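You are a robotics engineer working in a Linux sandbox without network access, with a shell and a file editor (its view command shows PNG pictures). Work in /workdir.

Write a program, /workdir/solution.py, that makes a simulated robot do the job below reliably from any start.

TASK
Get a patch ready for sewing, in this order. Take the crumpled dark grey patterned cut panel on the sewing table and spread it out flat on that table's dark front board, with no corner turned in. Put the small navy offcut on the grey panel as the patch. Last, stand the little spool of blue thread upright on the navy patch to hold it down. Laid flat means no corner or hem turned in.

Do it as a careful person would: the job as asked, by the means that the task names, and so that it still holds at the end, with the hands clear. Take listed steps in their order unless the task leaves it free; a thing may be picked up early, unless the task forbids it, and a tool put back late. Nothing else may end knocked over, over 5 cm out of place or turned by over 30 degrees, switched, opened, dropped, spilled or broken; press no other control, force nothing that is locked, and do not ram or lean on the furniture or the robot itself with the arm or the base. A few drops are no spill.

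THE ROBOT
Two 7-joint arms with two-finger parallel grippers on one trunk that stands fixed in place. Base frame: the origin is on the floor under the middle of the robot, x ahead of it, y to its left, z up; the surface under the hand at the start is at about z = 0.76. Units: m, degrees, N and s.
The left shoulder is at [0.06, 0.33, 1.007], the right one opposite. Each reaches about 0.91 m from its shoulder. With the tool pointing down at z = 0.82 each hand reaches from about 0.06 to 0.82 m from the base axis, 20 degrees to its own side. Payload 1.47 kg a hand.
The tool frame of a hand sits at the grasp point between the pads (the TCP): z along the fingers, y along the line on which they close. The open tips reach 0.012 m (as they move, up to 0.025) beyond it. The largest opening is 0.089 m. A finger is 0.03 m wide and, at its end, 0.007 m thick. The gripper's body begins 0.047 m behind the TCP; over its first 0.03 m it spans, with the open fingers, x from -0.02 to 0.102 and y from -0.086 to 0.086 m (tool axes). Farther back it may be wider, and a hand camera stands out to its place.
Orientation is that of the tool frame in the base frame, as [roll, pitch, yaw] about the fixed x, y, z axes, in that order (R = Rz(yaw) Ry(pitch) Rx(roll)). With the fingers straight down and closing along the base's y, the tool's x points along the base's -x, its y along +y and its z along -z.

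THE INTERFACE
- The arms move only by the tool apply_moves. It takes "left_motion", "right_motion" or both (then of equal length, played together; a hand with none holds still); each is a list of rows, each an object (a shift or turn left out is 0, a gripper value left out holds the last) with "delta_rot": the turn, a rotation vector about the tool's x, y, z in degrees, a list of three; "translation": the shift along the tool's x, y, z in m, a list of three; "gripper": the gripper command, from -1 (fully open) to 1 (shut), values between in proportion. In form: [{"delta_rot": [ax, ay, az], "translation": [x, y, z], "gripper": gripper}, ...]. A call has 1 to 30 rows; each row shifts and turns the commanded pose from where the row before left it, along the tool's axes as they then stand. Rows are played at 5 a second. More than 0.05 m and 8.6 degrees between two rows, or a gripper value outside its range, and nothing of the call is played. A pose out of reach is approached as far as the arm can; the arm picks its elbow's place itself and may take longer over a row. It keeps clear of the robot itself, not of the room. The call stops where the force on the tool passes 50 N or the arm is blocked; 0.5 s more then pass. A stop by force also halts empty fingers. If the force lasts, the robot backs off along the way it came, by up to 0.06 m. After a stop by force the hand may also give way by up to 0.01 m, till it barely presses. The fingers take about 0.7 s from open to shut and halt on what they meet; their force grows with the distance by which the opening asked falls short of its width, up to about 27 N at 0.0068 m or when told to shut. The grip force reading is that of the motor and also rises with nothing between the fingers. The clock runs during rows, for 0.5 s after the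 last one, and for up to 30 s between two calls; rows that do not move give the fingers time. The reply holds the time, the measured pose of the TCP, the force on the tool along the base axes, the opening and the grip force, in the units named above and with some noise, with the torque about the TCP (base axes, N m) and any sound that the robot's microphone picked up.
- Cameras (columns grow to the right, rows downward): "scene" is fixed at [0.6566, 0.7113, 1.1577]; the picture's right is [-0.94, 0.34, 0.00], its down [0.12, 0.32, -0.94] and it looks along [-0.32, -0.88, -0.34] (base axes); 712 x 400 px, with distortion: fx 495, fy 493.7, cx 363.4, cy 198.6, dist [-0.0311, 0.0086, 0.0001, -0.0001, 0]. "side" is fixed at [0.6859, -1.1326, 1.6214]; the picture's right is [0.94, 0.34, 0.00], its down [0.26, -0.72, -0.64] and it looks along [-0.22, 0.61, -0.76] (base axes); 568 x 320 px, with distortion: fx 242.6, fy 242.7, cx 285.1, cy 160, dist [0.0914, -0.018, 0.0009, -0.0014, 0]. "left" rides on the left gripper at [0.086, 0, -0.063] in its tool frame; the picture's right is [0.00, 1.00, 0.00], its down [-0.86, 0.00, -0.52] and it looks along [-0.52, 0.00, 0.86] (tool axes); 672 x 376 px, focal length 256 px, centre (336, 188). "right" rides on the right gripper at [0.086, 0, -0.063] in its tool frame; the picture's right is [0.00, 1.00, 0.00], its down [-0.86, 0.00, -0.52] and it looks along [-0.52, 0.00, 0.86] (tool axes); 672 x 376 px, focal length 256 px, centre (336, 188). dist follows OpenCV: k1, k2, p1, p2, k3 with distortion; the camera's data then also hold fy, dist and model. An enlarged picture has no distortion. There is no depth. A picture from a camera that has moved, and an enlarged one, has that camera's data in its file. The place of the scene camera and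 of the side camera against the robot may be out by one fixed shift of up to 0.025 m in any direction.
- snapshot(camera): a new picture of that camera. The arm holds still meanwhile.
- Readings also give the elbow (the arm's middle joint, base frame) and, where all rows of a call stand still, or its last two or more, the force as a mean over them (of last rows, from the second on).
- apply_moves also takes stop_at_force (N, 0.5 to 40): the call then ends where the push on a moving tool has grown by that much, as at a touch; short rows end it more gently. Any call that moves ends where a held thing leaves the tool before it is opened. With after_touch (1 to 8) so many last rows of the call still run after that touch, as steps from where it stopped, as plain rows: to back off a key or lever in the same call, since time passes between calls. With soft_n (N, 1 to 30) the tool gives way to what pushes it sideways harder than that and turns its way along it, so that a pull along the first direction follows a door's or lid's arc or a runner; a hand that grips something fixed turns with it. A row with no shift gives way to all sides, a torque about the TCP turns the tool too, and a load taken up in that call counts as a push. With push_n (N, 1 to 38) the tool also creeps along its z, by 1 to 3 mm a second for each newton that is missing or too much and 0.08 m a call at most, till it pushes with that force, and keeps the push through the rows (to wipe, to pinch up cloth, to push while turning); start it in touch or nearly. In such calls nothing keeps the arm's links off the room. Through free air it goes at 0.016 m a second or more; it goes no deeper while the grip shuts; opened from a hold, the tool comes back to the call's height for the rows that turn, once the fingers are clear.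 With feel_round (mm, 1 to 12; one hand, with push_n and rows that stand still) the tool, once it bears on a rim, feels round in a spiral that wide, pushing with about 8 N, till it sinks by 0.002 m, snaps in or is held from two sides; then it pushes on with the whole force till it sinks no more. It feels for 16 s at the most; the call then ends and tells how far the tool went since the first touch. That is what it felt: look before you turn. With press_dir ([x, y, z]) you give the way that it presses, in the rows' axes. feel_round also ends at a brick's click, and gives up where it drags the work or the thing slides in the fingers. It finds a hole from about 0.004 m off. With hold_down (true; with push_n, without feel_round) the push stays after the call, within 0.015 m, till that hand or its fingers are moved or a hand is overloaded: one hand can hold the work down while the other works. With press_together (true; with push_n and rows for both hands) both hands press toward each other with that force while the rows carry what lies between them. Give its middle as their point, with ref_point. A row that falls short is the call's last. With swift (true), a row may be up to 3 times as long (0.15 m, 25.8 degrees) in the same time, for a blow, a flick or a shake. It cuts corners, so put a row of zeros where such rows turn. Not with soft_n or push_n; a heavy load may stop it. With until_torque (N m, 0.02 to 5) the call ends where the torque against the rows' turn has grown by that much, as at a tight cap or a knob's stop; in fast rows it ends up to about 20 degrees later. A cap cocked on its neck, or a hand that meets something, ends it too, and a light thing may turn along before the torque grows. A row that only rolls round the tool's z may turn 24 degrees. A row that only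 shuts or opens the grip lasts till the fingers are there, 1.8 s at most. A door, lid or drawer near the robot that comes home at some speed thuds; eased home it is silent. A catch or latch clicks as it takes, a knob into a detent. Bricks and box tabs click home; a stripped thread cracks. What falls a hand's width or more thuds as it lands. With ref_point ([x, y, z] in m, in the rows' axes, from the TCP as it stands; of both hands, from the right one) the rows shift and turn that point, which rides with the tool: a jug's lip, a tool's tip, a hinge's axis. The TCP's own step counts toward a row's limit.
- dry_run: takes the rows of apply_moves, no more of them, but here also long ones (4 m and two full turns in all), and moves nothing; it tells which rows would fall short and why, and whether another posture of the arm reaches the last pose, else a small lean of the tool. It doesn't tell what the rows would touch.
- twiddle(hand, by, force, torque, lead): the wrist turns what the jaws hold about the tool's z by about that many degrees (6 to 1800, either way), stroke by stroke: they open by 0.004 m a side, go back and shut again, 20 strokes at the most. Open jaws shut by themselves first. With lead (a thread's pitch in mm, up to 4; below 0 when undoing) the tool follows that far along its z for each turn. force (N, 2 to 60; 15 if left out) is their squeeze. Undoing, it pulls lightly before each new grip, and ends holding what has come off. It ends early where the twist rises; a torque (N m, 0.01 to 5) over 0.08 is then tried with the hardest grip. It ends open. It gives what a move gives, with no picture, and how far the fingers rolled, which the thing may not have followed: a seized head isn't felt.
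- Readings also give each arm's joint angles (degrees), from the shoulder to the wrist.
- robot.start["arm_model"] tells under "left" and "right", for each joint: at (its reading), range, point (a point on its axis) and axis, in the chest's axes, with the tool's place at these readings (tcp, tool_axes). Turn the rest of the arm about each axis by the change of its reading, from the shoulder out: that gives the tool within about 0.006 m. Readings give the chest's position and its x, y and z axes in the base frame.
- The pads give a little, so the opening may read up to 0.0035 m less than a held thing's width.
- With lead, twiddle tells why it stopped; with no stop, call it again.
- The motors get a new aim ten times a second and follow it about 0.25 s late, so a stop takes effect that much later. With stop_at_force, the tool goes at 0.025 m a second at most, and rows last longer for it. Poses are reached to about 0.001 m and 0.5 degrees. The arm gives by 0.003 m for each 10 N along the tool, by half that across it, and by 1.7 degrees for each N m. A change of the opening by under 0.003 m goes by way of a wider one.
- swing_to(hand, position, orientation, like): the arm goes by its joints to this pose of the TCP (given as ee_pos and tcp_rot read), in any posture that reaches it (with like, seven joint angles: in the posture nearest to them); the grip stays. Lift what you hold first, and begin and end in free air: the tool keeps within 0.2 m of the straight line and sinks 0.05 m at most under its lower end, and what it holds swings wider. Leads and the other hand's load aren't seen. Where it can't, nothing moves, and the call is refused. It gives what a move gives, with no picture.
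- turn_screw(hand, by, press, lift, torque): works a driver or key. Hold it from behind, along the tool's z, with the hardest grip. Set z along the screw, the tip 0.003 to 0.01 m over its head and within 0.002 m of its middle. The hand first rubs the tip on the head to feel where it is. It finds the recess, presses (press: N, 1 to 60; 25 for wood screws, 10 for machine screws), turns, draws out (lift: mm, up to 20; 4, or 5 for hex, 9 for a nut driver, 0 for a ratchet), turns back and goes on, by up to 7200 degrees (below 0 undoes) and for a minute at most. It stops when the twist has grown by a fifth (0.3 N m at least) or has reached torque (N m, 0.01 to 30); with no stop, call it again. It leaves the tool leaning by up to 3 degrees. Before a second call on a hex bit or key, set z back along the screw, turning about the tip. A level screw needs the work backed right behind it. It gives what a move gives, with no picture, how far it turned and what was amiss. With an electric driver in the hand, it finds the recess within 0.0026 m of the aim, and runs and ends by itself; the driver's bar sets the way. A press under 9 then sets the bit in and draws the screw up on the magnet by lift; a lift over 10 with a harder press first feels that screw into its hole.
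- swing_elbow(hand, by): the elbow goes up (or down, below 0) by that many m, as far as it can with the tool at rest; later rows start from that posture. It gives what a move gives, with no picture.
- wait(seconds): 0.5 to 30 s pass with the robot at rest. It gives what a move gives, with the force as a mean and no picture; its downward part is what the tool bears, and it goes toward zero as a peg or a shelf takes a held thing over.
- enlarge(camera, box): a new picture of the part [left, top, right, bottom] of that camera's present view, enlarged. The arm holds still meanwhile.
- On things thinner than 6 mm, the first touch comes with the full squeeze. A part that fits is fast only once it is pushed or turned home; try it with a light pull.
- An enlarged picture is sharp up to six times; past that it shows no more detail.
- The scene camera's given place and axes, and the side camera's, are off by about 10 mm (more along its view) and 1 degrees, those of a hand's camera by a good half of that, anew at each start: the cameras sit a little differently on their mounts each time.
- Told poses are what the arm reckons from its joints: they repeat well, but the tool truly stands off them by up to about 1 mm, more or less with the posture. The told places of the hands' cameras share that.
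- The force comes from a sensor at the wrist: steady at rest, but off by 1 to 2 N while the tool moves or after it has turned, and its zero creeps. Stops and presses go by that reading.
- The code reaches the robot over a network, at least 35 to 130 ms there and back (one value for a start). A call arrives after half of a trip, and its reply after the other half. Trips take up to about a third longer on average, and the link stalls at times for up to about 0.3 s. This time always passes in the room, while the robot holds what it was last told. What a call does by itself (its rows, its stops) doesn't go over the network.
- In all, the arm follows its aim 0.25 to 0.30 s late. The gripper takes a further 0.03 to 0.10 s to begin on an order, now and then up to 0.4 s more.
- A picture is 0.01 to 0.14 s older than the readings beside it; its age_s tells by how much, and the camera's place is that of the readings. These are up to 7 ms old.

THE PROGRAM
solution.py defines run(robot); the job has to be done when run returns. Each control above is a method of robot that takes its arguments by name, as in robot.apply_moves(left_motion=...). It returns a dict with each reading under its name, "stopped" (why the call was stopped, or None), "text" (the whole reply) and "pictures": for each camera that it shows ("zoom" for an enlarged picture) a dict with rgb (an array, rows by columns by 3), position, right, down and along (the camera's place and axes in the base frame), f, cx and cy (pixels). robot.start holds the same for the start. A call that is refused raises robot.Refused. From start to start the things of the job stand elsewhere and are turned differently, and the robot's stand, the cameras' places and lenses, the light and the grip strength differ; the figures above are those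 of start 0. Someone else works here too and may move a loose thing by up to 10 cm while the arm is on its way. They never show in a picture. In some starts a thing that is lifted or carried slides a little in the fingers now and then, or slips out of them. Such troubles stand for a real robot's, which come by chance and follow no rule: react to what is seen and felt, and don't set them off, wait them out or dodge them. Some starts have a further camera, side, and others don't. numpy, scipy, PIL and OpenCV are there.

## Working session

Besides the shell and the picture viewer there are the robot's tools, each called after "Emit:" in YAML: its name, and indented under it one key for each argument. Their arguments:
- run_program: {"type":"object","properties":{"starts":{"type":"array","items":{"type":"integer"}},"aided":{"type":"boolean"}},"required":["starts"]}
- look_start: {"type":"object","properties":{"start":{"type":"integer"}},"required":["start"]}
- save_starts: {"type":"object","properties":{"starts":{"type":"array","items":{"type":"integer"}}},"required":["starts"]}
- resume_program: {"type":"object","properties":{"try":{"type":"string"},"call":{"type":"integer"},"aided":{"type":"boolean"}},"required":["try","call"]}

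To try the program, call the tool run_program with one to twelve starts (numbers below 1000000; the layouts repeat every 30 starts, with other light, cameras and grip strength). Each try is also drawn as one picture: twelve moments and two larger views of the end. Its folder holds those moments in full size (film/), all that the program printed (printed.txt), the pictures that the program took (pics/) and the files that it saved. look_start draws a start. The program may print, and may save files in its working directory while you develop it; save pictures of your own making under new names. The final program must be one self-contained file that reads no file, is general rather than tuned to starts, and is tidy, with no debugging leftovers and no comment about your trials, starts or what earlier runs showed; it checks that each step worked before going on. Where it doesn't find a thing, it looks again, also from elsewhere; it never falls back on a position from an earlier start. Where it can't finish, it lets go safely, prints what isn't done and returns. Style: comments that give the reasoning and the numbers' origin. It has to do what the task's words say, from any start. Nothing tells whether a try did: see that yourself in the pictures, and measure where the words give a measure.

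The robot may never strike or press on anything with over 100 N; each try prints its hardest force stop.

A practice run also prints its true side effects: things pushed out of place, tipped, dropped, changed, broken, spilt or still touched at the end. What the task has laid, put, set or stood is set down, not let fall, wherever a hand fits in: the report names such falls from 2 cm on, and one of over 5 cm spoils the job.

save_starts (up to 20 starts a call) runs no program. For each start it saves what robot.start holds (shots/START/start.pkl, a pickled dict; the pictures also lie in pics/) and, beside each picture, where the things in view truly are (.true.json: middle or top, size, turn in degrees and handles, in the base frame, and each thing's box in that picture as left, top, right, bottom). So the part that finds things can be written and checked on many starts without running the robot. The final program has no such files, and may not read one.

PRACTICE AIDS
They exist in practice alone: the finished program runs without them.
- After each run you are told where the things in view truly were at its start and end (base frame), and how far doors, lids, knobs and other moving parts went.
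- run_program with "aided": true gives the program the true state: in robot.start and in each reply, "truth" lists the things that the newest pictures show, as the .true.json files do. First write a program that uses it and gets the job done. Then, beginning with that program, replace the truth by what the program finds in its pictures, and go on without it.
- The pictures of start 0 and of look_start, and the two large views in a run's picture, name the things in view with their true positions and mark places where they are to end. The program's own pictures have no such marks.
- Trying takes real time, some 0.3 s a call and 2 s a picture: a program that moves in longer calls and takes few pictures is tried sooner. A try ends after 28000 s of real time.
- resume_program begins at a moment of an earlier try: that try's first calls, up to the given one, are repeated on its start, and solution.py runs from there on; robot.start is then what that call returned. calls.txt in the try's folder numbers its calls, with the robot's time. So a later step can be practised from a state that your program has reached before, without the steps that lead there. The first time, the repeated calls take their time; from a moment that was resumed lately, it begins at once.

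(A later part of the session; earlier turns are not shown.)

Emit:
run_program:
  starts: [1039,1021,1022,1024,1025,1027,1035,1036,1038,1041,1044,1045]

```text
start 1039: the program ran to its end; ended at 146 s after 108 calls; force stops 0; side effects: none; picture: runs/021_start1039/film.png
truly, at the start (base frame, m): grey cut panel middle [0.632, 0.131, 0.769], its own corners [[0.555, 0.182, 0.76], [0.55, 0.08, 0.76], [0.703, 0.084, 0.76], [0.715, 0.165, 0.761]], 59% lying open; dark front board top [0.405, -0.41, 0.76], turned -90.0 degrees; navy offcut middle [0.43, -0.292, 0.761], its own corners [[0.391, -0.264, 0.76], [0.399, -0.323, 0.761], [0.468, -0.321, 0.76], [0.46, -0.263, 0.767]], 100% lying open; thread spool middle [0.49, 0.177, 0.781], turned -88.0 degrees; thread spool middle [0.355, -0.168, 0.781], turned -90.0 degrees; foot pressure knob middle [0.752, -0.199, 1.074], turned to 90.0 degrees (shut 0.0, open 180.0); left needle tension knob middle [0.658, -0.453, 1.031], turned to 90.0 degrees (shut 0.0, open 180.0); oil filler lid middle [0.736, -0.335, 1.058], turned to -0.0 degrees (shut 0.0, open 110.0); middle needle tension knob middle [0.658, -0.475, 0.979], turned to 90.0 degrees (shut 0.0, open 180.0); phone middle [0.655, -0.274, 0.818], turned 90.0 degrees; needle bar middle [0.738, -0.202, 0.883], slid to 0.0 (shut 0.0, open 0.018); right needle tension knob middle [0.664, -0.495, 0.936], turned to 90.0 degrees (shut 0.0, open 180.0); phone connector middle [0.603, 0.201, 0.763], turned -90.0 degrees; presser foot middle [0.747, -0.202, 0.853], slid to -0.0 (shut 0.0, open 0.008); large thread cone middle [0.737, 0.302, 1.004], turned -90.0 degrees; looper cover door middle [0.676, -0.396, 0.812], turned to -0.0 degrees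 (shut 0.0, open 80.0)
truly, at the end (base frame, m): grey cut panel middle [0.392, 0.072, 0.761], its own corners [[0.295, 0.131, 0.76], [0.323, -0.013, 0.762], [0.486, 0.014, 0.763], [0.459, 0.156, 0.76]], 100% lying open; dark front board top [0.405, -0.41, 0.76], turned -90.0 degrees; navy offcut middle [0.396, 0.073, 0.762], its own corners [[0.352, 0.092, 0.764], [0.371, 0.035, 0.762], [0.439, 0.054, 0.762], [0.419, 0.11, 0.763]], 100% lying open; thread spool middle [0.395, 0.071, 0.783], turned -88.0 degrees; phone connector middle [0.603, 0.201, 0.763], turned -89.0 degrees; thread spool middle [0.355, -0.168, 0.781], turned -90.0 degrees; pair of shorts middle [0.69, -0.014, 0.773], its own corners (two of the hem, then the upper outer ends) [[0.512, 0.099, 0.762], [0.525, -0.155, 0.763], [0.86, -0.078, 0.792], [0.862, 0.074, 0.778]], the middle of its top edge [0.857, -0.004, 0.768], 68% lying open; small printed cut panel middle [0.735, 0.059, 0.767], its own corners [[0.655, 0.129, 0.762], [0.652, 0.006, 0.76], [0.805, 0.014, 0.761], [0.808, 0.136, 0.774]], 64% lying open; large thread cone middle [0.737, 0.302, 1.004], turned -90.0 degrees; charging cable middle [0.759, 0.197, 0.796]; red cut panel middle [0.671, 0.396, 0.77], its own corners [[0.588, 0.44, 0.76], [0.602, 0.272, 0.76], [0.739, 0.361, 0.796], [0.751, 0.495, 0.76]], 54% lying open; needle bar middle [0.738, -0.202, 0.883], slid to 0.0 (shut 0.0, open 0.018); foot pressure knob middle [0.752, -0.199, 1.074], turned to 90.0 degrees (shut 0.0, open 180.0); presser foot middle [0.747, -0.202, 0.853], slid to -0.0 (shut 0.0, open 0.008); phone middle [0.655, -0.274, 0.818], turned 90.0 degrees
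truly, parts that move: foot pressure knob turns from 0 (shut) to 180 (open) degrees: 90 at the start, 90 to 90 on the way, 90 at the end; left needle tension knob turns from 0 (shut) to 180 (open) degrees: 90 at the start, 90 to 90 on the way, 90 at the end; oil filler lid turns from 0 (shut) to 110 (open) degrees: -0 at the start, -0 to -0 on the way, -0 at the end; middle needle tension knob turns from 0 (shut) to 180 (open) degrees: 90 at the start, 90 to 90 on the way, 90 at the end; needle bar slides from 0 (shut) to 18 (open) mm: 0 at the start, 0 to 0 on the way, 0 at the end; right needle tension knob turns from 0 (shut) to 180 (open) degrees: 90 at the start, 90 to 90 on the way, 90 at the end; presser foot slides from 0 (shut) to 8 (open) mm: -0 at the start, -0 to -0 on the way, -0 at the end; looper cover door turns from 0 (shut) to 80 (open) degrees: -0 at the start, -0 to -0 on the way, -0 at the end
Done: the panel lies flat on the board, the patch on it, and the spool stands on the patch.

start 1021: the program ran to its end; ended at 123 s after 92 calls; force stops 0; side effects: none; picture: runs/021_start1021/film.png
truly, at the start (base frame, m): grey cut panel middle [0.632, 0.131, 0.769], its own corners [[0.555, 0.182, 0.76], [0.55, 0.08, 0.76], [0.703, 0.084, 0.76], [0.715, 0.165, 0.761]], 59% lying open; dark front board top [0.405, -0.41, 0.76], turned -90.0 degrees; navy offcut middle [0.43, -0.292, 0.761], its own corners [[0.391, -0.264, 0.76], [0.399, -0.323, 0.761], [0.468, -0.321, 0.76], [0.46, -0.263, 0.767]], 100% lying open; thread spool middle [0.284, -0.229, 0.781], turned 150.0 degrees; left needle tension knob middle [0.658, -0.453, 1.031], turned to 90.0 degrees (shut 0.0, open 180.0); middle needle tension knob middle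 [0.658, -0.475, 0.979], turned to 90.0 degrees (shut 0.0, open 180.0); thread spool middle [0.324, -0.36, 0.781], turned -90.0 degrees; oil filler lid middle [0.736, -0.335, 1.058], turned to -0.0 degrees (shut 0.0, open 110.0); right needle tension knob middle [0.664, -0.495, 0.936], turned to 90.0 degrees (shut 0.0, open 180.0); pair of shorts middle [0.69, -0.014, 0.773], its own corners (two of the hem, then the upper outer ends) [[0.513, 0.1, 0.762], [0.526, -0.155, 0.763], [0.86, -0.078, 0.792], [0.862, 0.074, 0.778]], the middle of its top edge [0.857, -0.004, 0.768], 67% lying open; phone connector middle [0.603, 0.201, 0.763], turned -90.0 degrees; spreader tension knob middle [0.663, -0.508, 0.889], turned to 90.0 degrees (shut 0.0, open 180.0); phone middle [0.655, -0.274, 0.818], turned 90.0 degrees; foot pressure knob middle [0.752, -0.199, 1.074], turned to 90.0 degrees (shut 0.0, open 180.0); looper tension knob middle [0.654, -0.515, 0.851], turned to 90.0 degrees (shut 0.0, open 180.0); looper cover door middle [0.676, -0.396, 0.812], turned to -0.0 degrees (shut 0.0, open 80.0)
truly, at the end (base frame, m): grey cut panel middle [0.389, 0.073, 0.761], its own corners [[0.292, 0.131, 0.76], [0.32, -0.012, 0.762], [0.483, 0.015, 0.763], [0.456, 0.156, 0.76]], 100% lying open; dark front board top [0.405, -0.41, 0.76], turned -90.0 degrees; navy offcut middle [0.394, 0.071, 0.762], its own corners [[0.352, 0.094, 0.763], [0.366, 0.036, 0.763], [0.435, 0.049, 0.761], [0.419, 0.105, 0.767]], 100% lying open; thread spool middle [0.394, 0.072, 0.783], turned 151.0 degrees; phone connector middle [0.603, 0.201, 0.763], turned -89.0 degrees; pair of shorts middle [0.69, -0.014, 0.773], its own corners (two of the hem, then the upper outer ends) [[0.512, 0.1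, 0.762], [0.526, -0.155, 0.763], [0.86, -0.078, 0.792], [0.862, 0.074, 0.778]], the middle of its top edge [0.857, -0.004, 0.768], 68% lying open; small printed cut panel middle [0.735, 0.059, 0.767], its own corners [[0.655, 0.129, 0.763], [0.652, 0.006, 0.76], [0.805, 0.014, 0.761], [0.809, 0.136, 0.774]], 64% lying open; large thread cone middle [0.737, 0.302, 1.004], turned -90.0 degrees; charging cable middle [0.759, 0.197, 0.796]; red cut panel middle [0.671, 0.396, 0.77], its own corners [[0.587, 0.44, 0.76], [0.602, 0.272, 0.76], [0.739, 0.362, 0.796], [0.751, 0.495, 0.76]], 54% lying open; needle bar middle [0.738, -0.202, 0.883], slid to 0.0 (shut 0.0, open 0.018); narrow printed cut panel middle [0.781, -0.041, 0.77], its own corners [[0.703, 0.032, 0.769], [0.73, -0.112, 0.785], [0.855, -0.088, 0.791], [0.832, 0.018, 0.783]], 57% lying open; foot pressure knob middle [0.752, -0.199, 1.074], turned to 90.0 degrees (shut 0.0, open 180.0); presser foot middle [0.747, -0.201, 0.853], slid to -0.0 (shut 0.0, open 0.008); phone middle [0.655, -0.274, 0.818], turned 90.0 degrees
truly, parts that move: left needle tension knob turns from 0 (shut) to 180 (open) degrees: 90 at the start, 90 to 90 on the way, 90 at the end; middle needle tension knob turns from 0 (shut) to 180 (open) degrees: 90 at the start, 90 to 90 on the way, 90 at the end; oil filler lid turns from 0 (shut) to 110 (open) degrees: -0 at the start, -0 to -0 on the way, -0 at the end; right needle tension knob turns from 0 (shut) to 180 (open) degrees: 90 at the start, 90 to 90 on the way, 90 at the end; spreader tension knob turns from 0 (shut) to 180 (open) degrees: 90 at the start, 90 to 90 on the way, 90 at the end; foot pressure knob turns from 0 (shut) to 180 (open) degrees: 90 at the start, 90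 to 90 on the way, 90 at the end; looper tension knob turns from 0 (shut) to 180 (open) degrees: 90 at the start, 90 to 90 on the way, 90 at the end; looper cover door turns from 0 (shut) to 80 (open) degrees: -0 at the start, -0 to -0 on the way, -0 at the end
Done: the panel lies flat on the board, the patch on it, and the spool stands on the patch.

start 1022: the program ran to its end; ended at 134 s after 92 calls; force stops 0; side effects: none; picture: runs/021_start1022/film.png
truly, at the start (base frame, m): grey cut panel middle [0.632, 0.081, 0.769], its own corners [[0.555, 0.132, 0.76], [0.55, 0.03, 0.76], [0.703, 0.034, 0.76], [0.715, 0.115, 0.761]], 59% lying open; dark front board top [0.405, -0.46, 0.76], turned -90.0 degrees; navy offcut middle [0.43, -0.342, 0.761], its own corners [[0.391, -0.314, 0.76], [0.399, -0.373, 0.761], [0.468, -0.371, 0.76], [0.46, -0.313, 0.767]], 100% lying open; thread spool middle [0.518, -0.39, 0.781], turned -134.0 degrees; left needle tension knob middle [0.658, -0.503, 1.031], turned to 90.0 degrees (shut 0.0, open 180.0); middle needle tension knob middle [0.658, -0.525, 0.979], turned to 90.0 degrees (shut 0.0, open 180.0); thread spool middle [0.355, -0.353, 0.781], turned -90.0 degrees; right needle tension knob middle [0.664, -0.545, 0.936], turned to 90.0 degrees (shut 0.0, open 180.0); spreader tension knob middle [0.663, -0.558, 0.889], turned to 90.0 degrees (shut 0.0, open 180.0); looper tension knob middle [0.654, -0.565, 0.851], turned to 90.0 degrees (shut 0.0, open 180.0); oil filler lid middle [0.736, -0.385, 1.058], turned to -0.0 degrees (shut 0.0, open 110.0); looper cover door middle [0.676, -0.446, 0.812], turned to -0.0 degrees (shut 0.0, open 80.0); phone middle [0.655, -0.324, 0.818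], turned 90.0 degrees; folded steel cover middle [0.643, -0.428, 0.764], turned -90.0 degrees; phone connector middle [0.603, 0.151, 0.763], turned -90.0 degrees; handwheel middle [0.756, -0.643, 0.975], turned to 0.0 degrees (shut 0.0, open 360.0)
truly, at the end (base frame, m): grey cut panel middle [0.382, 0.022, 0.761], its own corners [[0.292, 0.091, 0.76], [0.304, -0.054, 0.762], [0.47, -0.046, 0.763], [0.457, 0.098, 0.76]], 100% lying open; dark front board top [0.405, -0.46, 0.76], turned -90.0 degrees; navy offcut middle [0.384, 0.024, 0.762], its own corners [[0.343, 0.048, 0.763], [0.355, -0.01, 0.762], [0.424, -0.001, 0.761], [0.412, 0.057, 0.763]], 100% lying open; thread spool middle [0.384, 0.025, 0.783], turned -135.0 degrees; phone connector middle [0.603, 0.151, 0.763], turned -89.0 degrees; pair of shorts middle [0.69, -0.064, 0.773], its own corners (two of the hem, then the upper outer ends) [[0.512, 0.05, 0.762], [0.526, -0.205, 0.763], [0.86, -0.128, 0.792], [0.862, 0.024, 0.778]], the middle of its top edge [0.857, -0.054, 0.768], 68% lying open; small printed cut panel middle [0.735, 0.009, 0.767], its own corners [[0.655, 0.079, 0.763], [0.652, -0.044, 0.76], [0.805, -0.036, 0.761], [0.809, 0.086, 0.774]], 64% lying open; large thread cone middle [0.737, 0.252, 1.004], turned -90.0 degrees; charging cable middle [0.759, 0.147, 0.796]; red cut panel middle [0.671, 0.346, 0.77], its own corners [[0.587, 0.39, 0.76], [0.602, 0.222, 0.76], [0.739, 0.312, 0.796], [0.751, 0.445, 0.76]], 54% lying open; thread spool middle [0.355, -0.353, 0.781], turned -90.0 degrees; needle bar middle [0.738, -0.252, 0.883], slid to 0.0 (shut 0.0, open 0.018)
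truly, parts that move: left needle tension knob turns from 0 (shut) to 180 (open) degrees: 90 at the start, 90 to 90 on the way, 90 at the end; middle needle tension knob turns from 0 (shut) to 180 (open) degrees: 90 at the start, 90 to 90 on the way, 90 at the end; right needle tension knob turns from 0 (shut) to 180 (open) degrees: 90 at the start, 90 to 90 on the way, 90 at the end; spreader tension knob turns from 0 (shut) to 180 (open) degrees: 90 at the start, 90 to 90 on the way, 90 at the end; looper tension knob turns from 0 (shut) to 180 (open) degrees: 90 at the start, 90 to 90 on the way, 90 at the end; oil filler lid turns from 0 (shut) to 110 (open) degrees: -0 at the start, -0 to -0 on the way, -0 at the end; looper cover door turns from 0 (shut) to 80 (open) degrees: -0 at the start, -0 to -0 on the way, -0 at the end; handwheel turns from 0 (shut) to 360 (open) degrees: 0 at the start, 0 to 0 on the way, 0 at the end
Done: the panel lies flat on the board, the patch on it, and the spool stands on the patch.

start 1024: the program ran to its end; ended at 129 s after 90 calls; force stops 0; side effects: none; picture: runs/021_start1024/film.png
truly, at the start (base frame, m): grey cut panel middle [0.582, 0.281, 0.769], its own corners [[0.505, 0.332, 0.76], [0.5, 0.23, 0.76], [0.653, 0.234, 0.76], [0.665, 0.315, 0.761]], 59% lying open; dark front board top [0.355, -0.26, 0.76], turned -90.0 degrees; navy offcut middle [0.38, -0.142, 0.761], its own corners [[0.341, -0.114, 0.76], [0.349, -0.173, 0.761], [0.418, -0.171, 0.76], [0.41, -0.113, 0.767]], 100% lying open; thread spool middle [0.492, -0.312, 0.781], turned 175.0 degrees; left needle tension knob middle [0.608, -0.303, 1.031], turned to 90.0 degrees (shut 0.0, open 180.0); middle needle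 tension knob middle [0.608, -0.325, 0.979], turned to 90.0 degrees (shut 0.0, open 180.0); oil filler lid middle [0.686, -0.185, 1.058], turned to -0.0 degrees (shut 0.0, open 110.0); right needle tension knob middle [0.614, -0.345, 0.936], turned to 90.0 degrees (shut 0.0, open 180.0); spreader tension knob middle [0.613, -0.358, 0.889], turned to 90.0 degrees (shut 0.0, open 180.0); foot pressure knob middle [0.702, -0.049, 1.074], turned to 90.0 degrees (shut 0.0, open 180.0); looper tension knob middle [0.604, -0.365, 0.851], turned to 90.0 degrees (shut 0.0, open 180.0); phone middle [0.605, -0.124, 0.818], turned 90.0 degrees; looper cover door middle [0.626, -0.246, 0.812], turned to -0.0 degrees (shut 0.0, open 80.0); thread spool middle [0.305, -0.381, 0.781], turned -90.0 degrees; pair of shorts middle [0.64, 0.136, 0.773], its own corners (two of the hem, then the upper outer ends) [[0.463, 0.25, 0.762], [0.476, -0.005, 0.763], [0.81, 0.072, 0.792], [0.812, 0.224, 0.778]], the middle of its top edge [0.807, 0.146, 0.768], 67% lying open; phone connector middle [0.553, 0.351, 0.763], turned -90.0 degrees
truly, at the end (base frame, m): grey cut panel middle [0.335, 0.219, 0.761], its own corners [[0.242, 0.284, 0.76], [0.26, 0.139, 0.762], [0.425, 0.155, 0.763], [0.407, 0.298, 0.76]], 100% lying open; dark front board top [0.355, -0.26, 0.76], turned -90.0 degrees; navy offcut middle [0.335, 0.219, 0.762], its own corners [[0.295, 0.246, 0.762], [0.304, 0.187, 0.764], [0.374, 0.192, 0.764], [0.365, 0.251, 0.762]], 100% lying open; thread spool middle [0.334, 0.218, 0.783], turned 175.0 degrees; phone connector middle [0.553, 0.351, 0.763], turned -89.0 degrees; pair of shorts middle [0.64, 0.136, 0.773], its own corners (two of the hem, then the upper outer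 ends) [[0.462, 0.249, 0.762], [0.476, -0.005, 0.763], [0.81, 0.072, 0.792], [0.812, 0.224, 0.778]], the middle of its top edge [0.807, 0.146, 0.768], 68% lying open; large thread cone middle [0.687, 0.452, 1.004], turned -90.0 degrees; red cut panel middle [0.621, 0.546, 0.77], its own corners [[0.538, 0.59, 0.76], [0.552, 0.422, 0.76], [0.689, 0.512, 0.796], [0.701, 0.645, 0.76]], 54% lying open; small printed cut panel middle [0.685, 0.209, 0.767], its own corners [[0.605, 0.279, 0.762], [0.602, 0.156, 0.76], [0.755, 0.164, 0.761], [0.758, 0.286, 0.774]], 64% lying open; charging cable middle [0.709, 0.347, 0.796]; foot pressure knob middle [0.702, -0.049, 1.074], turned to 90.0 degrees (shut 0.0, open 180.0); phone middle [0.605, -0.124, 0.818], turned 90.0 degrees; mottled offcut middle [0.704, 0.462, 0.772], its own corners [[0.639, 0.495, 0.76], [0.637, 0.426, 0.766], [0.757, 0.426, 0.795], [0.759, 0.522, 0.762]], 54% lying open
truly, parts that move: left needle tension knob turns from 0 (shut) to 180 (open) degrees: 90 at the start, 90 to 90 on the way, 90 at the end; middle needle tension knob turns from 0 (shut) to 180 (open) degrees: 90 at the start, 90 to 90 on the way, 90 at the end; oil filler lid turns from 0 (shut) to 110 (open) degrees: -0 at the start, -0 to -0 on the way, -0 at the end; right needle tension knob turns from 0 (shut) to 180 (open) degrees: 90 at the start, 90 to 90 on the way, 90 at the end; spreader tension knob turns from 0 (shut) to 180 (open) degrees: 90 at the start, 90 to 90 on the way, 90 at the end; foot pressure knob turns from 0 (shut) to 180 (open) degrees: 90 at the start, 90 to 90 on the way, 90 at the end; looper tension knob turns from 0 (shut) to 180 (open) degrees: 90 at the start, 90 to 90 on the way, 90 at the end; looper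 cover door turns from 0 (shut) to 80 (open) degrees: -0 at the start, -0 to -0 on the way, -0 at the end
Done: the panel lies flat on the board, the patch on it, and the spool stands on the patch.

start 1025: the program ran to its end; ended at 135 s after 92 calls; force stops 0; side effects: none; picture: runs/021_start1025/film.png
truly, at the start (base frame, m): grey cut panel middle [0.632, 0.131, 0.769], its own corners [[0.555, 0.182, 0.76], [0.55, 0.08, 0.76], [0.703, 0.084, 0.76], [0.715, 0.165, 0.761]], 59% lying open; dark front board top [0.405, -0.41, 0.76], turned -90.0 degrees; navy offcut middle [0.43, -0.292, 0.761], its own corners [[0.391, -0.264, 0.76], [0.399, -0.323, 0.761], [0.468, -0.321, 0.76], [0.46, -0.263, 0.767]], 100% lying open; thread spool middle [0.35, -0.331, 0.781], turned 94.0 degrees; left needle tension knob middle [0.658, -0.453, 1.031], turned to 90.0 degrees (shut 0.0, open 180.0); middle needle tension knob middle [0.658, -0.475, 0.979], turned to 90.0 degrees (shut 0.0, open 180.0); right needle tension knob middle [0.664, -0.495, 0.936], turned to 90.0 degrees (shut 0.0, open 180.0); oil filler lid middle [0.736, -0.335, 1.058], turned to -0.0 degrees (shut 0.0, open 110.0); spreader tension knob middle [0.663, -0.508, 0.889], turned to 90.0 degrees (shut 0.0, open 180.0); looper tension knob middle [0.654, -0.516, 0.851], turned to 90.0 degrees (shut 0.0, open 180.0); thread spool middle [0.516, -0.36, 0.781], turned -90.0 degrees; looper cover door middle [0.676, -0.396, 0.812], turned to -0.0 degrees (shut 0.0, open 80.0); phone connector middle [0.603, 0.201, 0.763], turned -90.0 degrees; phone middle [0.655, -0.274, 0.818], turned 90.0 degrees; handwheel middle [0.756, -0.593, 0.975], turned to 0.0 degrees (shut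 0.0, open 360.0); folded steel cover middle [0.643, -0.378, 0.764], turned -90.0 degrees
truly, at the end (base frame, m): grey cut panel middle [0.393, 0.071, 0.761], its own corners [[0.3, 0.134, 0.76], [0.32, -0.01, 0.762], [0.484, 0.008, 0.763], [0.464, 0.15, 0.76]], 100% lying open; dark front board top [0.405, -0.41, 0.76], turned -90.0 degrees; navy offcut middle [0.393, 0.074, 0.762], its own corners [[0.35, 0.091, 0.762], [0.371, 0.036, 0.765], [0.437, 0.057, 0.761], [0.415, 0.113, 0.763]], 100% lying open; thread spool middle [0.393, 0.076, 0.783], turned 93.0 degrees; phone connector middle [0.603, 0.201, 0.763], turned -89.0 degrees; pair of shorts middle [0.69, -0.014, 0.773], its own corners (two of the hem, then the upper outer ends) [[0.511, 0.099, 0.762], [0.525, -0.155, 0.763], [0.86, -0.078, 0.792], [0.862, 0.074, 0.778]], the middle of its top edge [0.857, -0.004, 0.768], 68% lying open; small printed cut panel middle [0.735, 0.059, 0.767], its own corners [[0.655, 0.129, 0.762], [0.652, 0.006, 0.76], [0.805, 0.014, 0.761], [0.808, 0.136, 0.774]], 64% lying open; large thread cone middle [0.737, 0.302, 1.004], turned -90.0 degrees; charging cable middle [0.759, 0.197, 0.796]; red cut panel middle [0.671, 0.396, 0.77], its own corners [[0.588, 0.44, 0.76], [0.602, 0.272, 0.76], [0.739, 0.361, 0.796], [0.751, 0.495, 0.76]], 54% lying open; needle bar middle [0.738, -0.202, 0.883], slid to 0.0 (shut 0.0, open 0.018); presser foot middle [0.747, -0.202, 0.853], slid to -0.0 (shut 0.0, open 0.008); phone middle [0.655, -0.274, 0.818], turned 90.0 degrees
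truly, parts that move: left needle tension knob turns from 0 (shut) to 180 (open) degrees: 90 at the start, 90 to 90 on the way, 90 at the end; middle needle tension knob turns from 0 (shut) to 180 (open) degrees: 90 at the start, 90 to 90 on the way, 90 at the end; right needle tension knob turns from 0 (shut) to 180 (open) degrees: 90 at the start, 90 to 90 on the way, 90 at the end; oil filler lid turns from 0 (shut) to 110 (open) degrees: -0 at the start, -0 to -0 on the way, -0 at the end; spreader tension knob turns from 0 (shut) to 180 (open) degrees: 90 at the start, 90 to 90 on the way, 90 at the end; looper tension knob turns from 0 (shut) to 180 (open) degrees: 90 at the start, 90 to 90 on the way, 90 at the end; looper cover door turns from 0 (shut) to 80 (open) degrees: -0 at the start, -0 to -0 on the way, -0 at the end; handwheel turns from 0 (shut) to 360 (open) degrees: 0 at the start, 0 to 0 on the way, 0 at the end
Done: the panel lies flat on the board, the patch on it, and the spool stands on the patch.

start 1027: the program ran to its end; ended at 128 s after 94 calls; force stops 0; side effects: none; picture: runs/021_start1027/film.png
truly, at the start (base frame, m): grey cut panel middle [0.632, 0.131, 0.769], its own corners [[0.555, 0.182, 0.76], [0.55, 0.08, 0.76], [0.703, 0.084, 0.76], [0.715, 0.165, 0.761]], 59% lying open; dark front board top [0.405, -0.41, 0.76], turned -90.0 degrees; navy offcut middle [0.43, -0.292, 0.761], its own corners [[0.391, -0.264, 0.76], [0.399, -0.323, 0.761], [0.468, -0.321, 0.76], [0.46, -0.263, 0.767]], 100% lying open; thread spool middle [0.279, -0.098, 0.781], turned 59.0 degrees; thread spool middle [0.355, -0.202, 0.781], turned -90.0 degrees; left needle tension knob middle [0.658, -0.453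, 1.031], turned to 90.0 degrees (shut 0.0, open 180.0); oil filler lid middle [0.736, -0.335, 1.058], turned to -0.0 degrees (shut 0.0, open 110.0); foot pressure knob middle [0.752, -0.199, 1.074], turned to 90.0 degrees (shut 0.0, open 180.0); middle needle tension knob middle [0.658, -0.475, 0.979], turned to 90.0 degrees (shut 0.0, open 180.0); phone middle [0.655, -0.274, 0.818], turned 90.0 degrees; phone connector middle [0.603, 0.201, 0.763], turned -90.0 degrees; needle bar middle [0.738, -0.202, 0.883], slid to 0.0 (shut 0.0, open 0.018); right needle tension knob middle [0.664, -0.495, 0.936], turned to 90.0 degrees (shut 0.0, open 180.0); large thread cone middle [0.737, 0.302, 1.004], turned -90.0 degrees; presser foot middle [0.747, -0.202, 0.853], slid to -0.0 (shut 0.0, open 0.008); looper cover door middle [0.676, -0.396, 0.812], turned to -0.0 degrees (shut 0.0, open 80.0)
truly, at the end (base frame, m): grey cut panel middle [0.397, 0.065, 0.761], its own corners [[0.304, 0.13, 0.76], [0.324, -0.015, 0.762], [0.488, 0.002, 0.763], [0.469, 0.145, 0.76]], 100% lying open; dark front board top [0.405, -0.41, 0.76], turned -90.0 degrees; navy offcut middle [0.395, 0.066, 0.762], its own corners [[0.356, 0.094, 0.763], [0.363, 0.035, 0.762], [0.432, 0.037, 0.761], [0.426, 0.097, 0.763]], 100% lying open; thread spool middle [0.395, 0.067, 0.783], turned 59.0 degrees; phone connector middle [0.603, 0.201, 0.763], turned -89.0 degrees; thread spool middle [0.355, -0.202, 0.781], turned -90.0 degrees; pair of shorts middle [0.69, -0.014, 0.773], its own corners (two of the hem, then the upper outer ends) [[0.512, 0.099, 0.762], [0.525, -0.155, 0.763], [0.86, -0.078, 0.792], [0.862, 0.074, 0.778]], the middle of its top edge [0.857, -0.004, 0.768], 68% lying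 open; small printed cut panel middle [0.735, 0.059, 0.767], its own corners [[0.655, 0.129, 0.763], [0.652, 0.006, 0.76], [0.805, 0.014, 0.761], [0.808, 0.136, 0.774]], 64% lying open; large thread cone middle [0.737, 0.302, 1.004], turned -90.0 degrees; charging cable middle [0.759, 0.197, 0.796]; red cut panel middle [0.671, 0.396, 0.77], its own corners [[0.588, 0.44, 0.76], [0.602, 0.272, 0.76], [0.739, 0.361, 0.796], [0.751, 0.495, 0.76]], 54% lying open; foot pressure knob middle [0.752, -0.199, 1.074], turned to 90.0 degrees (shut 0.0, open 180.0); phone middle [0.655, -0.274, 0.818], turned 90.0 degrees
truly, parts that move: left needle tension knob turns from 0 (shut) to 180 (open) degrees: 90 at the start, 90 to 90 on the way, 90 at the end; oil filler lid turns from 0 (shut) to 110 (open) degrees: -0 at the start, -0 to -0 on the way, -0 at the end; foot pressure knob turns from 0 (shut) to 180 (open) degrees: 90 at the start, 90 to 90 on the way, 90 at the end; middle needle tension knob turns from 0 (shut) to 180 (open) degrees: 90 at the start, 90 to 90 on the way, 90 at the end; needle bar slides from 0 (shut) to 18 (open) mm: 0 at the start, 0 to 0 on the way, 0 at the end; right needle tension knob turns from 0 (shut) to 180 (open) degrees: 90 at the start, 90 to 90 on the way, 90 at the end; presser foot slides from 0 (shut) to 8 (open) mm: -0 at the start, -0 to -0 on the way, -0 at the end; looper cover door turns from 0 (shut) to 80 (open) degrees: -0 at the start, -0 to -0 on the way, -0 at the end
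Done: the panel lies flat on the board, the patch on it, and the spool stands on the patch.

start 1035: the program ran to its end; ended at 128 s after 92 calls; force stops 0; side effects: none; picture: runs/021_start1035/film.png
truly, at the start (base frame, m): grey cut panel middle [0.632, 0.081, 0.769], its own corners [[0.555, 0.132, 0.76], [0.55, 0.03, 0.76], [0.703, 0.034, 0.76], [0.715, 0.115, 0.761]], 59% lying open; dark front board top [0.405, -0.46, 0.76], turned -90.0 degrees; navy offcut middle [0.43, -0.342, 0.761], its own corners [[0.391, -0.314, 0.76], [0.399, -0.373, 0.761], [0.468, -0.371, 0.76], [0.46, -0.313, 0.767]], 100% lying open; thread spool middle [0.501, -0.274, 0.781], turned 168.0 degrees; left needle tension knob middle [0.658, -0.503, 1.031], turned to 90.0 degrees (shut 0.0, open 180.0); middle needle tension knob middle [0.658, -0.525, 0.979], turned to 90.0 degrees (shut 0.0, open 180.0); oil filler lid middle [0.736, -0.385, 1.058], turned to -0.0 degrees (shut 0.0, open 110.0); right needle tension knob middle [0.664, -0.545, 0.936], turned to 90.0 degrees (shut 0.0, open 180.0); thread spool middle [0.413, -0.41, 0.781], turned -90.0 degrees; phone middle [0.655, -0.324, 0.818], turned 90.0 degrees; spreader tension knob middle [0.663, -0.558, 0.889], turned to 90.0 degrees (shut 0.0, open 180.0); phone connector middle [0.603, 0.151, 0.763], turned -90.0 degrees; looper cover door middle [0.676, -0.446, 0.812], turned to -0.0 degrees (shut 0.0, open 80.0); looper tension knob middle [0.654, -0.565, 0.851], turned to 90.0 degrees (shut 0.0, open 180.0); needle bar middle [0.738, -0.252, 0.883], slid to 0.0 (shut 0.0, open 0.018); large thread cone middle [0.737, 0.252, 1.004], turned -90.0 degrees
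truly, at the end (base frame, m): grey cut panel middle [0.379, 0.022, 0.761], its own corners [[0.293, 0.094, 0.76], [0.299, -0.051, 0.763], [0.464, -0.049, 0.763], [0.457, 0.094, 0.76]], 100% lying open; dark front board top [0.405, -0.46, 0.76], turned -90.0 degrees; navy offcut middle [0.38, 0.021, 0.762], its own corners [[0.347, 0.054, 0.763], [0.345, -0.005, 0.764], [0.414, -0.012, 0.764], [0.414, 0.047, 0.762]], 100% lying open; thread spool middle [0.381, 0.019, 0.783], turned 168.0 degrees; phone connector middle [0.603, 0.151, 0.763], turned -89.0 degrees; pair of shorts middle [0.69, -0.064, 0.773], its own corners (two of the hem, then the upper outer ends) [[0.51, 0.048, 0.762], [0.526, -0.205, 0.763], [0.86, -0.128, 0.792], [0.862, 0.024, 0.778]], the middle of its top edge [0.857, -0.054, 0.768], 68% lying open; small printed cut panel middle [0.735, 0.009, 0.767], its own corners [[0.655, 0.079, 0.763], [0.652, -0.044, 0.76], [0.805, -0.036, 0.761], [0.808, 0.086, 0.774]], 64% lying open; large thread cone middle [0.737, 0.252, 1.004], turned -90.0 degrees; red cut panel middle [0.671, 0.346, 0.77], its own corners [[0.587, 0.39, 0.76], [0.602, 0.222, 0.76], [0.739, 0.312, 0.796], [0.751, 0.445, 0.76]], 54% lying open; charging cable middle [0.759, 0.147, 0.796]
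truly, parts that move: left needle tension knob turns from 0 (shut) to 180 (open) degrees: 90 at the start, 90 to 90 on the way, 90 at the end; middle needle tension knob turns from 0 (shut) to 180 (open) degrees: 90 at the start, 90 to 90 on the way, 90 at the end; oil filler lid turns from 0 (shut) to 110 (open) degrees: -0 at the start, -0 to -0 on the way, -0 at the end; right needle tension knob turns from 0 (shut) to 180 (open) degrees: 90 at the start, 90 to 90 on the way, 90 at the end; spreader tension knob turns from 0 (shut) to 180 (open) degrees: 90 at the start, 90 to 90 on the way, 90 at the end; looper cover door turns from 0 (shut) to 80 (open) degrees: -0 at the start, -0 to -0 on the way, -0 at the end; looper tension knob turns from 0 (shut) to 180 (open) degrees: 90 at the start, 90 to 90 on the way, 90 at the end; needle bar slides from 0 (shut) to 18 (open) mm: 0 at the start, 0 to 0 on the way, 0 at the end
Done: the panel lies flat on the board, the patch on it, and the spool stands on the patch.

start 1036: the program ran to its end; ended at 134 s after 92 calls; force stops 0; side effects: none; picture: runs/021_start1036/film.png
truly, at the start (base frame, m): grey cut panel middle [0.582, 0.131, 0.769], its own corners [[0.505, 0.182, 0.76], [0.5, 0.08, 0.76], [0.653, 0.084, 0.76], [0.665, 0.165, 0.761]], 59% lying open; dark front board top [0.355, -0.41, 0.76], turned -90.0 degrees; navy offcut middle [0.38, -0.292, 0.761], its own corners [[0.341, -0.264, 0.76], [0.349, -0.323, 0.761], [0.418, -0.321, 0.76], [0.41, -0.263, 0.767]], 100% lying open; thread spool middle [0.362, -0.595, 0.781], turned -123.0 degrees; left needle tension knob middle [0.608, -0.453, 1.031], turned to 90.0 degrees (shut 0.0, open 180.0); middle needle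 tension knob middle [0.608, -0.475, 0.979], turned to 90.0 degrees (shut 0.0, open 180.0); right needle tension knob middle [0.614, -0.495, 0.936], turned to 90.0 degrees (shut 0.0, open 180.0); spreader tension knob middle [0.613, -0.508, 0.889], turned to 90.0 degrees (shut 0.0, open 180.0); oil filler lid middle [0.686, -0.335, 1.058], turned to -0.0 degrees (shut 0.0, open 110.0); looper tension knob middle [0.604, -0.515, 0.851], turned to 90.0 degrees (shut 0.0, open 180.0); handwheel middle [0.706, -0.593, 0.975], turned to 0.0 degrees (shut 0.0, open 360.0); thread spool middle [0.305, -0.509, 0.781], turned -90.0 degrees; looper cover door middle [0.626, -0.396, 0.812], turned to -0.0 degrees (shut 0.0, open 80.0); folded steel cover middle [0.593, -0.378, 0.764], turned -90.0 degrees; phone middle [0.605, -0.274, 0.818], turned 90.0 degrees; needle bar middle [0.688, -0.202, 0.883], slid to 0.0 (shut 0.0, open 0.018)
truly, at the end (base frame, m): grey cut panel middle [0.342, 0.064, 0.761], its own corners [[0.244, 0.12, 0.76], [0.275, -0.023, 0.763], [0.437, 0.008, 0.763], [0.407, 0.149, 0.76]], 100% lying open; dark front board top [0.355, -0.41, 0.76], turned -90.0 degrees; navy offcut middle [0.342, 0.068, 0.762], its own corners [[0.3, 0.088, 0.762], [0.317, 0.031, 0.762], [0.385, 0.047, 0.761], [0.367, 0.104, 0.763]], 100% lying open; thread spool middle [0.342, 0.069, 0.783], turned -123.0 degrees; phone connector middle [0.553, 0.201, 0.763], turned -89.0 degrees; pair of shorts middle [0.64, -0.014, 0.773], its own corners (two of the hem, then the upper outer ends) [[0.462, 0.099, 0.762], [0.475, -0.155, 0.763], [0.81, -0.078, 0.792], [0.812, 0.074, 0.778]], the middle of its top edge [0.807, -0.004, 0.768], 68% lying open; large thread cone middle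 [0.687, 0.302, 1.004], turned -90.0 degrees; red cut panel middle [0.621, 0.396, 0.77], its own corners [[0.538, 0.44, 0.76], [0.552, 0.272, 0.76], [0.689, 0.362, 0.796], [0.701, 0.495, 0.76]], 54% lying open; small printed cut panel middle [0.685, 0.059, 0.767], its own corners [[0.605, 0.129, 0.763], [0.602, 0.006, 0.76], [0.755, 0.014, 0.761], [0.758, 0.136, 0.774]], 64% lying open; charging cable middle [0.709, 0.197, 0.796]; needle bar middle [0.688, -0.202, 0.883], slid to 0.0 (shut 0.0, open 0.018); phone middle [0.605, -0.274, 0.818], turned 90.0 degrees; mottled offcut middle [0.704, 0.312, 0.772], its own corners [[0.639, 0.345, 0.76], [0.637, 0.276, 0.766], [0.757, 0.276, 0.795], [0.759, 0.372, 0.762]], 54% lying open
truly, parts that move: left needle tension knob turns from 0 (shut) to 180 (open) degrees: 90 at the start, 90 to 90 on the way, 90 at the end; middle needle tension knob turns from 0 (shut) to 180 (open) degrees: 90 at the start, 90 to 90 on the way, 90 at the end; right needle tension knob turns from 0 (shut) to 180 (open) degrees: 90 at the start, 90 to 90 on the way, 90 at the end; spreader tension knob turns from 0 (shut) to 180 (open) degrees: 90 at the start, 90 to 90 on the way, 90 at the end; oil filler lid turns from 0 (shut) to 110 (open) degrees: -0 at the start, -0 to -0 on the way, -0 at the end; looper tension knob turns from 0 (shut) to 180 (open) degrees: 90 at the start, 90 to 90 on the way, 90 at the end; handwheel turns from 0 (shut) to 360 (open) degrees: 0 at the start, 0 to 0 on the way, 0 at the end; looper cover door turns from 0 (shut) to 80 (open) degrees: -0 at the start, -0 to -0 on the way, -0 at the end
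Done: the panel lies flat on the board, the patch on it, and the spool stands on the patch.

start 1038: the program ran to its end; ended at 151 s after 106 calls; force stops 0; side effects: none; picture: runs/021_start1038/film.png
truly, at the start (base frame, m): grey cut panel middle [0.632, 0.131, 0.769], its own corners [[0.555, 0.182, 0.76], [0.55, 0.08, 0.76], [0.703, 0.084, 0.76], [0.715, 0.165, 0.761]], 59% lying open; dark front board top [0.405, -0.41, 0.76], turned -90.0 degrees; navy offcut middle [0.43, -0.292, 0.761], its own corners [[0.391, -0.264, 0.76], [0.399, -0.323, 0.761], [0.468, -0.321, 0.76], [0.46, -0.263, 0.767]], 100% lying open; thread spool middle [0.499, -0.366, 0.781], turned -53.0 degrees; left needle tension knob middle [0.658, -0.453, 1.031], turned to 90.0 degrees (shut 0.0, open 180.0); middle needle tension knob middle [0.658, -0.475, 0.979], turned to 90.0 degrees (shut 0.0, open 180.0); right needle tension knob middle [0.664, -0.495, 0.936], turned to 90.0 degrees (shut 0.0, open 180.0); oil filler lid middle [0.736, -0.335, 1.058], turned to -0.0 degrees (shut 0.0, open 110.0); phone connector middle [0.603, 0.201, 0.763], turned -90.0 degrees; thread spool middle [0.355, -0.395, 0.781], turned -90.0 degrees; spreader tension knob middle [0.663, -0.508, 0.889], turned to 90.0 degrees (shut 0.0, open 180.0); pair of shorts middle [0.69, -0.014, 0.773], its own corners (two of the hem, then the upper outer ends) [[0.513, 0.1, 0.762], [0.525, -0.155, 0.763], [0.86, -0.078, 0.792], [0.862, 0.074, 0.778]], the middle of its top edge [0.857, -0.004, 0.768], 67% lying open; looper tension knob middle [0.654, -0.516, 0.851], turned to 90.0 degrees (shut 0.0, open 180.0); small printed cut panel middle [0.735, 0.057, 0.768], its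 own corners [[0.666, 0.111, 0.791], [0.652, 0.006, 0.76], [0.805, 0.014, 0.761], [0.806, 0.137, 0.773]], 60% lying open; foot pressure knob middle [0.752, -0.199, 1.074], turned to 90.0 degrees (shut 0.0, open 180.0); phone middle [0.655, -0.274, 0.818], turned 90.0 degrees
truly, at the end (base frame, m): grey cut panel middle [0.385, 0.07, 0.761], its own corners [[0.297, 0.14, 0.76], [0.306, -0.005, 0.763], [0.472, 0.0, 0.763], [0.462, 0.144, 0.76]], 100% lying open; dark front board top [0.405, -0.41, 0.76], turned -90.0 degrees; navy offcut middle [0.386, 0.069, 0.762], its own corners [[0.347, 0.097, 0.762], [0.354, 0.038, 0.764], [0.424, 0.041, 0.761], [0.417, 0.1, 0.762]], 100% lying open; thread spool middle [0.387, 0.072, 0.783], turned -66.0 degrees; phone connector middle [0.603, 0.201, 0.763], turned -89.0 degrees; pair of shorts middle [0.69, -0.014, 0.773], its own corners (two of the hem, then the upper outer ends) [[0.51, 0.098, 0.762], [0.525, -0.155, 0.763], [0.86, -0.078, 0.792], [0.862, 0.074, 0.778]], the middle of its top edge [0.857, -0.004, 0.768], 68% lying open; small printed cut panel middle [0.735, 0.059, 0.767], its own corners [[0.655, 0.129, 0.763], [0.652, 0.006, 0.76], [0.805, 0.014, 0.761], [0.808, 0.136, 0.774]], 64% lying open; large thread cone middle [0.737, 0.302, 1.004], turned -90.0 degrees; charging cable middle [0.759, 0.197, 0.796]; red cut panel middle [0.671, 0.396, 0.77], its own corners [[0.588, 0.44, 0.76], [0.602, 0.272, 0.76], [0.739, 0.361, 0.796], [0.751, 0.495, 0.76]], 54% lying open; needle bar middle [0.738, -0.202, 0.883], slid to 0.0 (shut 0.0, open 0.018); narrow printed cut panel middle [0.781, -0.041, 0.77], its own corners [[0.703, 0.032, 0.769], [0.73, -0.112, 0.785], [0.855, -0.089, 0.791], [0.832, 0.017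, 0.783]], 57% lying open; foot pressure knob middle [0.752, -0.199, 1.074], turned to 90.0 degrees (shut 0.0, open 180.0); presser foot middle [0.747, -0.202, 0.853], slid to -0.0 (shut 0.0, open 0.008); phone middle [0.655, -0.274, 0.818], turned 90.0 degrees
truly, parts that move: left needle tension knob turns from 0 (shut) to 180 (open) degrees: 90 at the start, 90 to 90 on the way, 90 at the end; middle needle tension knob turns from 0 (shut) to 180 (open) degrees: 90 at the start, 90 to 90 on the way, 90 at the end; right needle tension knob turns from 0 (shut) to 180 (open) degrees: 90 at the start, 90 to 90 on the way, 90 at the end; oil filler lid turns from 0 (shut) to 110 (open) degrees: -0 at the start, -0 to -0 on the way, -0 at the end; spreader tension knob turns from 0 (shut) to 180 (open) degrees: 90 at the start, 90 to 90 on the way, 90 at the end; looper tension knob turns from 0 (shut) to 180 (open) degrees: 90 at the start, 90 to 90 on the way, 90 at the end; foot pressure knob turns from 0 (shut) to 180 (open) degrees: 90 at the start, 90 to 90 on the way, 90 at the end; needle bar slides from 0 (shut) to 18 (open) mm: 0 at the start, 0 to 0 on the way, 0 at the end
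Done: the panel lies flat on the board, the patch on it, and the spool stands on the patch.

start 1041: the program ran to its end; ended at 122 s after 90 calls; force stops 0; side effects: none; picture: runs/021_start1041/film.png
truly, at the start (base frame, m): grey cut panel middle [0.632, 0.231, 0.769], its own corners [[0.555, 0.282, 0.76], [0.55, 0.18, 0.76], [0.703, 0.184, 0.76], [0.715, 0.265, 0.761]], 59% lying open; dark front board top [0.405, -0.31, 0.76], turned -90.0 degrees; navy offcut middle [0.43, -0.192, 0.761], its own corners [[0.391, -0.164, 0.76], [0.399, -0.223, 0.761], [0.468, -0.221, 0.76], [0.46, -0.163, 0.767]], 100% lying open; thread spool middle [0.335, -0.201, 0.781], turned -117.0 degrees; left needle tension knob middle [0.658, -0.353, 1.031], turned to 90.0 degrees (shut 0.0, open 180.0); middle needle tension knob middle [0.658, -0.375, 0.979], turned to 90.0 degrees (shut 0.0, open 180.0); right needle tension knob middle [0.664, -0.395, 0.936], turned to 90.0 degrees (shut 0.0, open 180.0); oil filler lid middle [0.736, -0.235, 1.058], turned to -0.0 degrees (shut 0.0, open 110.0); spreader tension knob middle [0.663, -0.408, 0.889], turned to 90.0 degrees (shut 0.0, open 180.0); phone middle [0.655, -0.174, 0.818], turned 90.0 degrees; looper cover door middle [0.676, -0.296, 0.812], turned to -0.0 degrees (shut 0.0, open 80.0); looper tension knob middle [0.654, -0.416, 0.851], turned to 90.0 degrees (shut 0.0, open 180.0); folded steel cover middle [0.643, -0.278, 0.764], turned -90.0 degrees; thread spool middle [0.279, -0.26, 0.781], turned -90.0 degrees; phone connector middle [0.603, 0.301, 0.763], turned -90.0 degrees; presser foot middle [0.747, -0.102, 0.853], slid to -0.0 (shut 0.0, open 0.008)
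truly, at the end (base frame, m): grey cut panel middle [0.4, 0.165, 0.761], its own corners [[0.302, 0.222, 0.761], [0.332, 0.079, 0.762], [0.495, 0.108, 0.763], [0.466, 0.249, 0.76]], 100% lying open; dark front board top [0.405, -0.31, 0.76], turned -90.0 degrees; navy offcut middle [0.401, 0.163, 0.762], its own corners [[0.361, 0.188, 0.763], [0.371, 0.13, 0.762], [0.441, 0.136, 0.762], [0.431, 0.195, 0.762]], 100% lying open; thread spool middle [0.401, 0.163, 0.783], turned -117.0 degrees; phone connector middle [0.603, 0.301, 0.763], turned -90.0 degrees; pair of shorts middle [0.69, 0.086, 0.773], its own corners (two of the hem, then the upper outer ends) [[0.51, 0.198, 0.762], [0.526, -0.055, 0.763], [0.86, 0.022, 0.792], [0.862, 0.174, 0.778]], the middle of its top edge [0.857, 0.096, 0.768], 68% lying open; small printed cut panel middle [0.735, 0.159, 0.767], its own corners [[0.655, 0.229, 0.763], [0.652, 0.106, 0.76], [0.805, 0.114, 0.761], [0.808, 0.236, 0.774]], 64% lying open; large thread cone middle [0.737, 0.402, 1.004], turned -90.0 degrees; charging cable middle [0.759, 0.297, 0.796]; red cut panel middle [0.671, 0.496, 0.77], its own corners [[0.588, 0.54, 0.76], [0.602, 0.372, 0.76], [0.739, 0.461, 0.796], [0.751, 0.595, 0.76]], 54% lying open; narrow printed cut panel middle [0.781, 0.059, 0.77], its own corners [[0.703, 0.131, 0.769], [0.73, -0.012, 0.785], [0.855, 0.011, 0.791], [0.832, 0.117, 0.783]], 56% lying open; phone middle [0.655, -0.174, 0.818], turned 90.0 degrees
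truly, parts that move: left needle tension knob turns from 0 (shut) to 180 (open) degrees: 90 at the start, 90 to 90 on the way, 90 at the end; middle needle tension knob turns from 0 (shut) to 180 (open) degrees: 90 at the start, 90 to 90 on the way, 90 at the end; right needle tension knob turns from 0 (shut) to 180 (open) degrees: 90 at the start, 90 to 90 on the way, 90 at the end; oil filler lid turns from 0 (shut) to 110 (open) degrees: -0 at the start, -0 to -0 on the way, -0 at the end; spreader tension knob turns from 0 (shut) to 180 (open) degrees: 90 at the start, 90 to 90 on the way, 90 at the end; looper cover door turns from 0 (shut) to 80 (open) degrees: -0 at the start, -0 to -0 on the way, -0 at the end; looper tension knob turns from 0 (shut) to 180 (open) degrees: 90 at the start, 90 to 90 on the way, 90 at the end; presser foot slides from 0 (shut) to 8 (open) mm: -0 at the start, -0 to -0 on the way, -0 at the end
Done: the panel lies flat on the board, the patch on it, and the spool stands on the patch.

start 1044: the program ran to its end; ended at 135 s after 101 calls; force stops 0; side effects: none; picture: runs/021_start1044/film.png
truly, at the start (base frame, m): grey cut panel middle [0.632, 0.081, 0.769], its own corners [[0.555, 0.132, 0.76], [0.55, 0.03, 0.76], [0.703, 0.034, 0.76], [0.715, 0.115, 0.761]], 59% lying open; dark front board top [0.405, -0.46, 0.76], turned -90.0 degrees; navy offcut middle [0.43, -0.342, 0.761], its own corners [[0.391, -0.314, 0.76], [0.399, -0.373, 0.761], [0.468, -0.371, 0.76], [0.46, -0.313, 0.767]], 100% lying open; thread spool middle [0.342, -0.175, 0.781], turned 35.0 degrees; left needle tension knob middle [0.658, -0.503, 1.031], turned to 90.0 degrees (shut 0.0, open 180.0); phone connector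 middle [0.603, 0.151, 0.763], turned -90.0 degrees; thread spool middle [0.355, -0.506, 0.781], turned -90.0 degrees; oil filler lid middle [0.736, -0.385, 1.058], turned to -0.0 degrees (shut 0.0, open 110.0); middle needle tension knob middle [0.658, -0.525, 0.979], turned to 90.0 degrees (shut 0.0, open 180.0); phone middle [0.655, -0.324, 0.818], turned 90.0 degrees; large thread cone middle [0.737, 0.252, 1.004], turned -90.0 degrees; pair of shorts middle [0.69, -0.064, 0.773], its own corners (two of the hem, then the upper outer ends) [[0.513, 0.05, 0.762], [0.525, -0.205, 0.763], [0.86, -0.128, 0.792], [0.862, 0.024, 0.778]], the middle of its top edge [0.857, -0.054, 0.768], 67% lying open; right needle tension knob middle [0.664, -0.545, 0.936], turned to 90.0 degrees (shut 0.0, open 180.0); needle bar middle [0.738, -0.252, 0.883], slid to 0.0 (shut 0.0, open 0.018); small printed cut panel middle [0.735, 0.007, 0.768], its own corners [[0.666, 0.061, 0.791], [0.652, -0.044, 0.76], [0.805, -0.036, 0.761], [0.806, 0.087, 0.773]], 60% lying open
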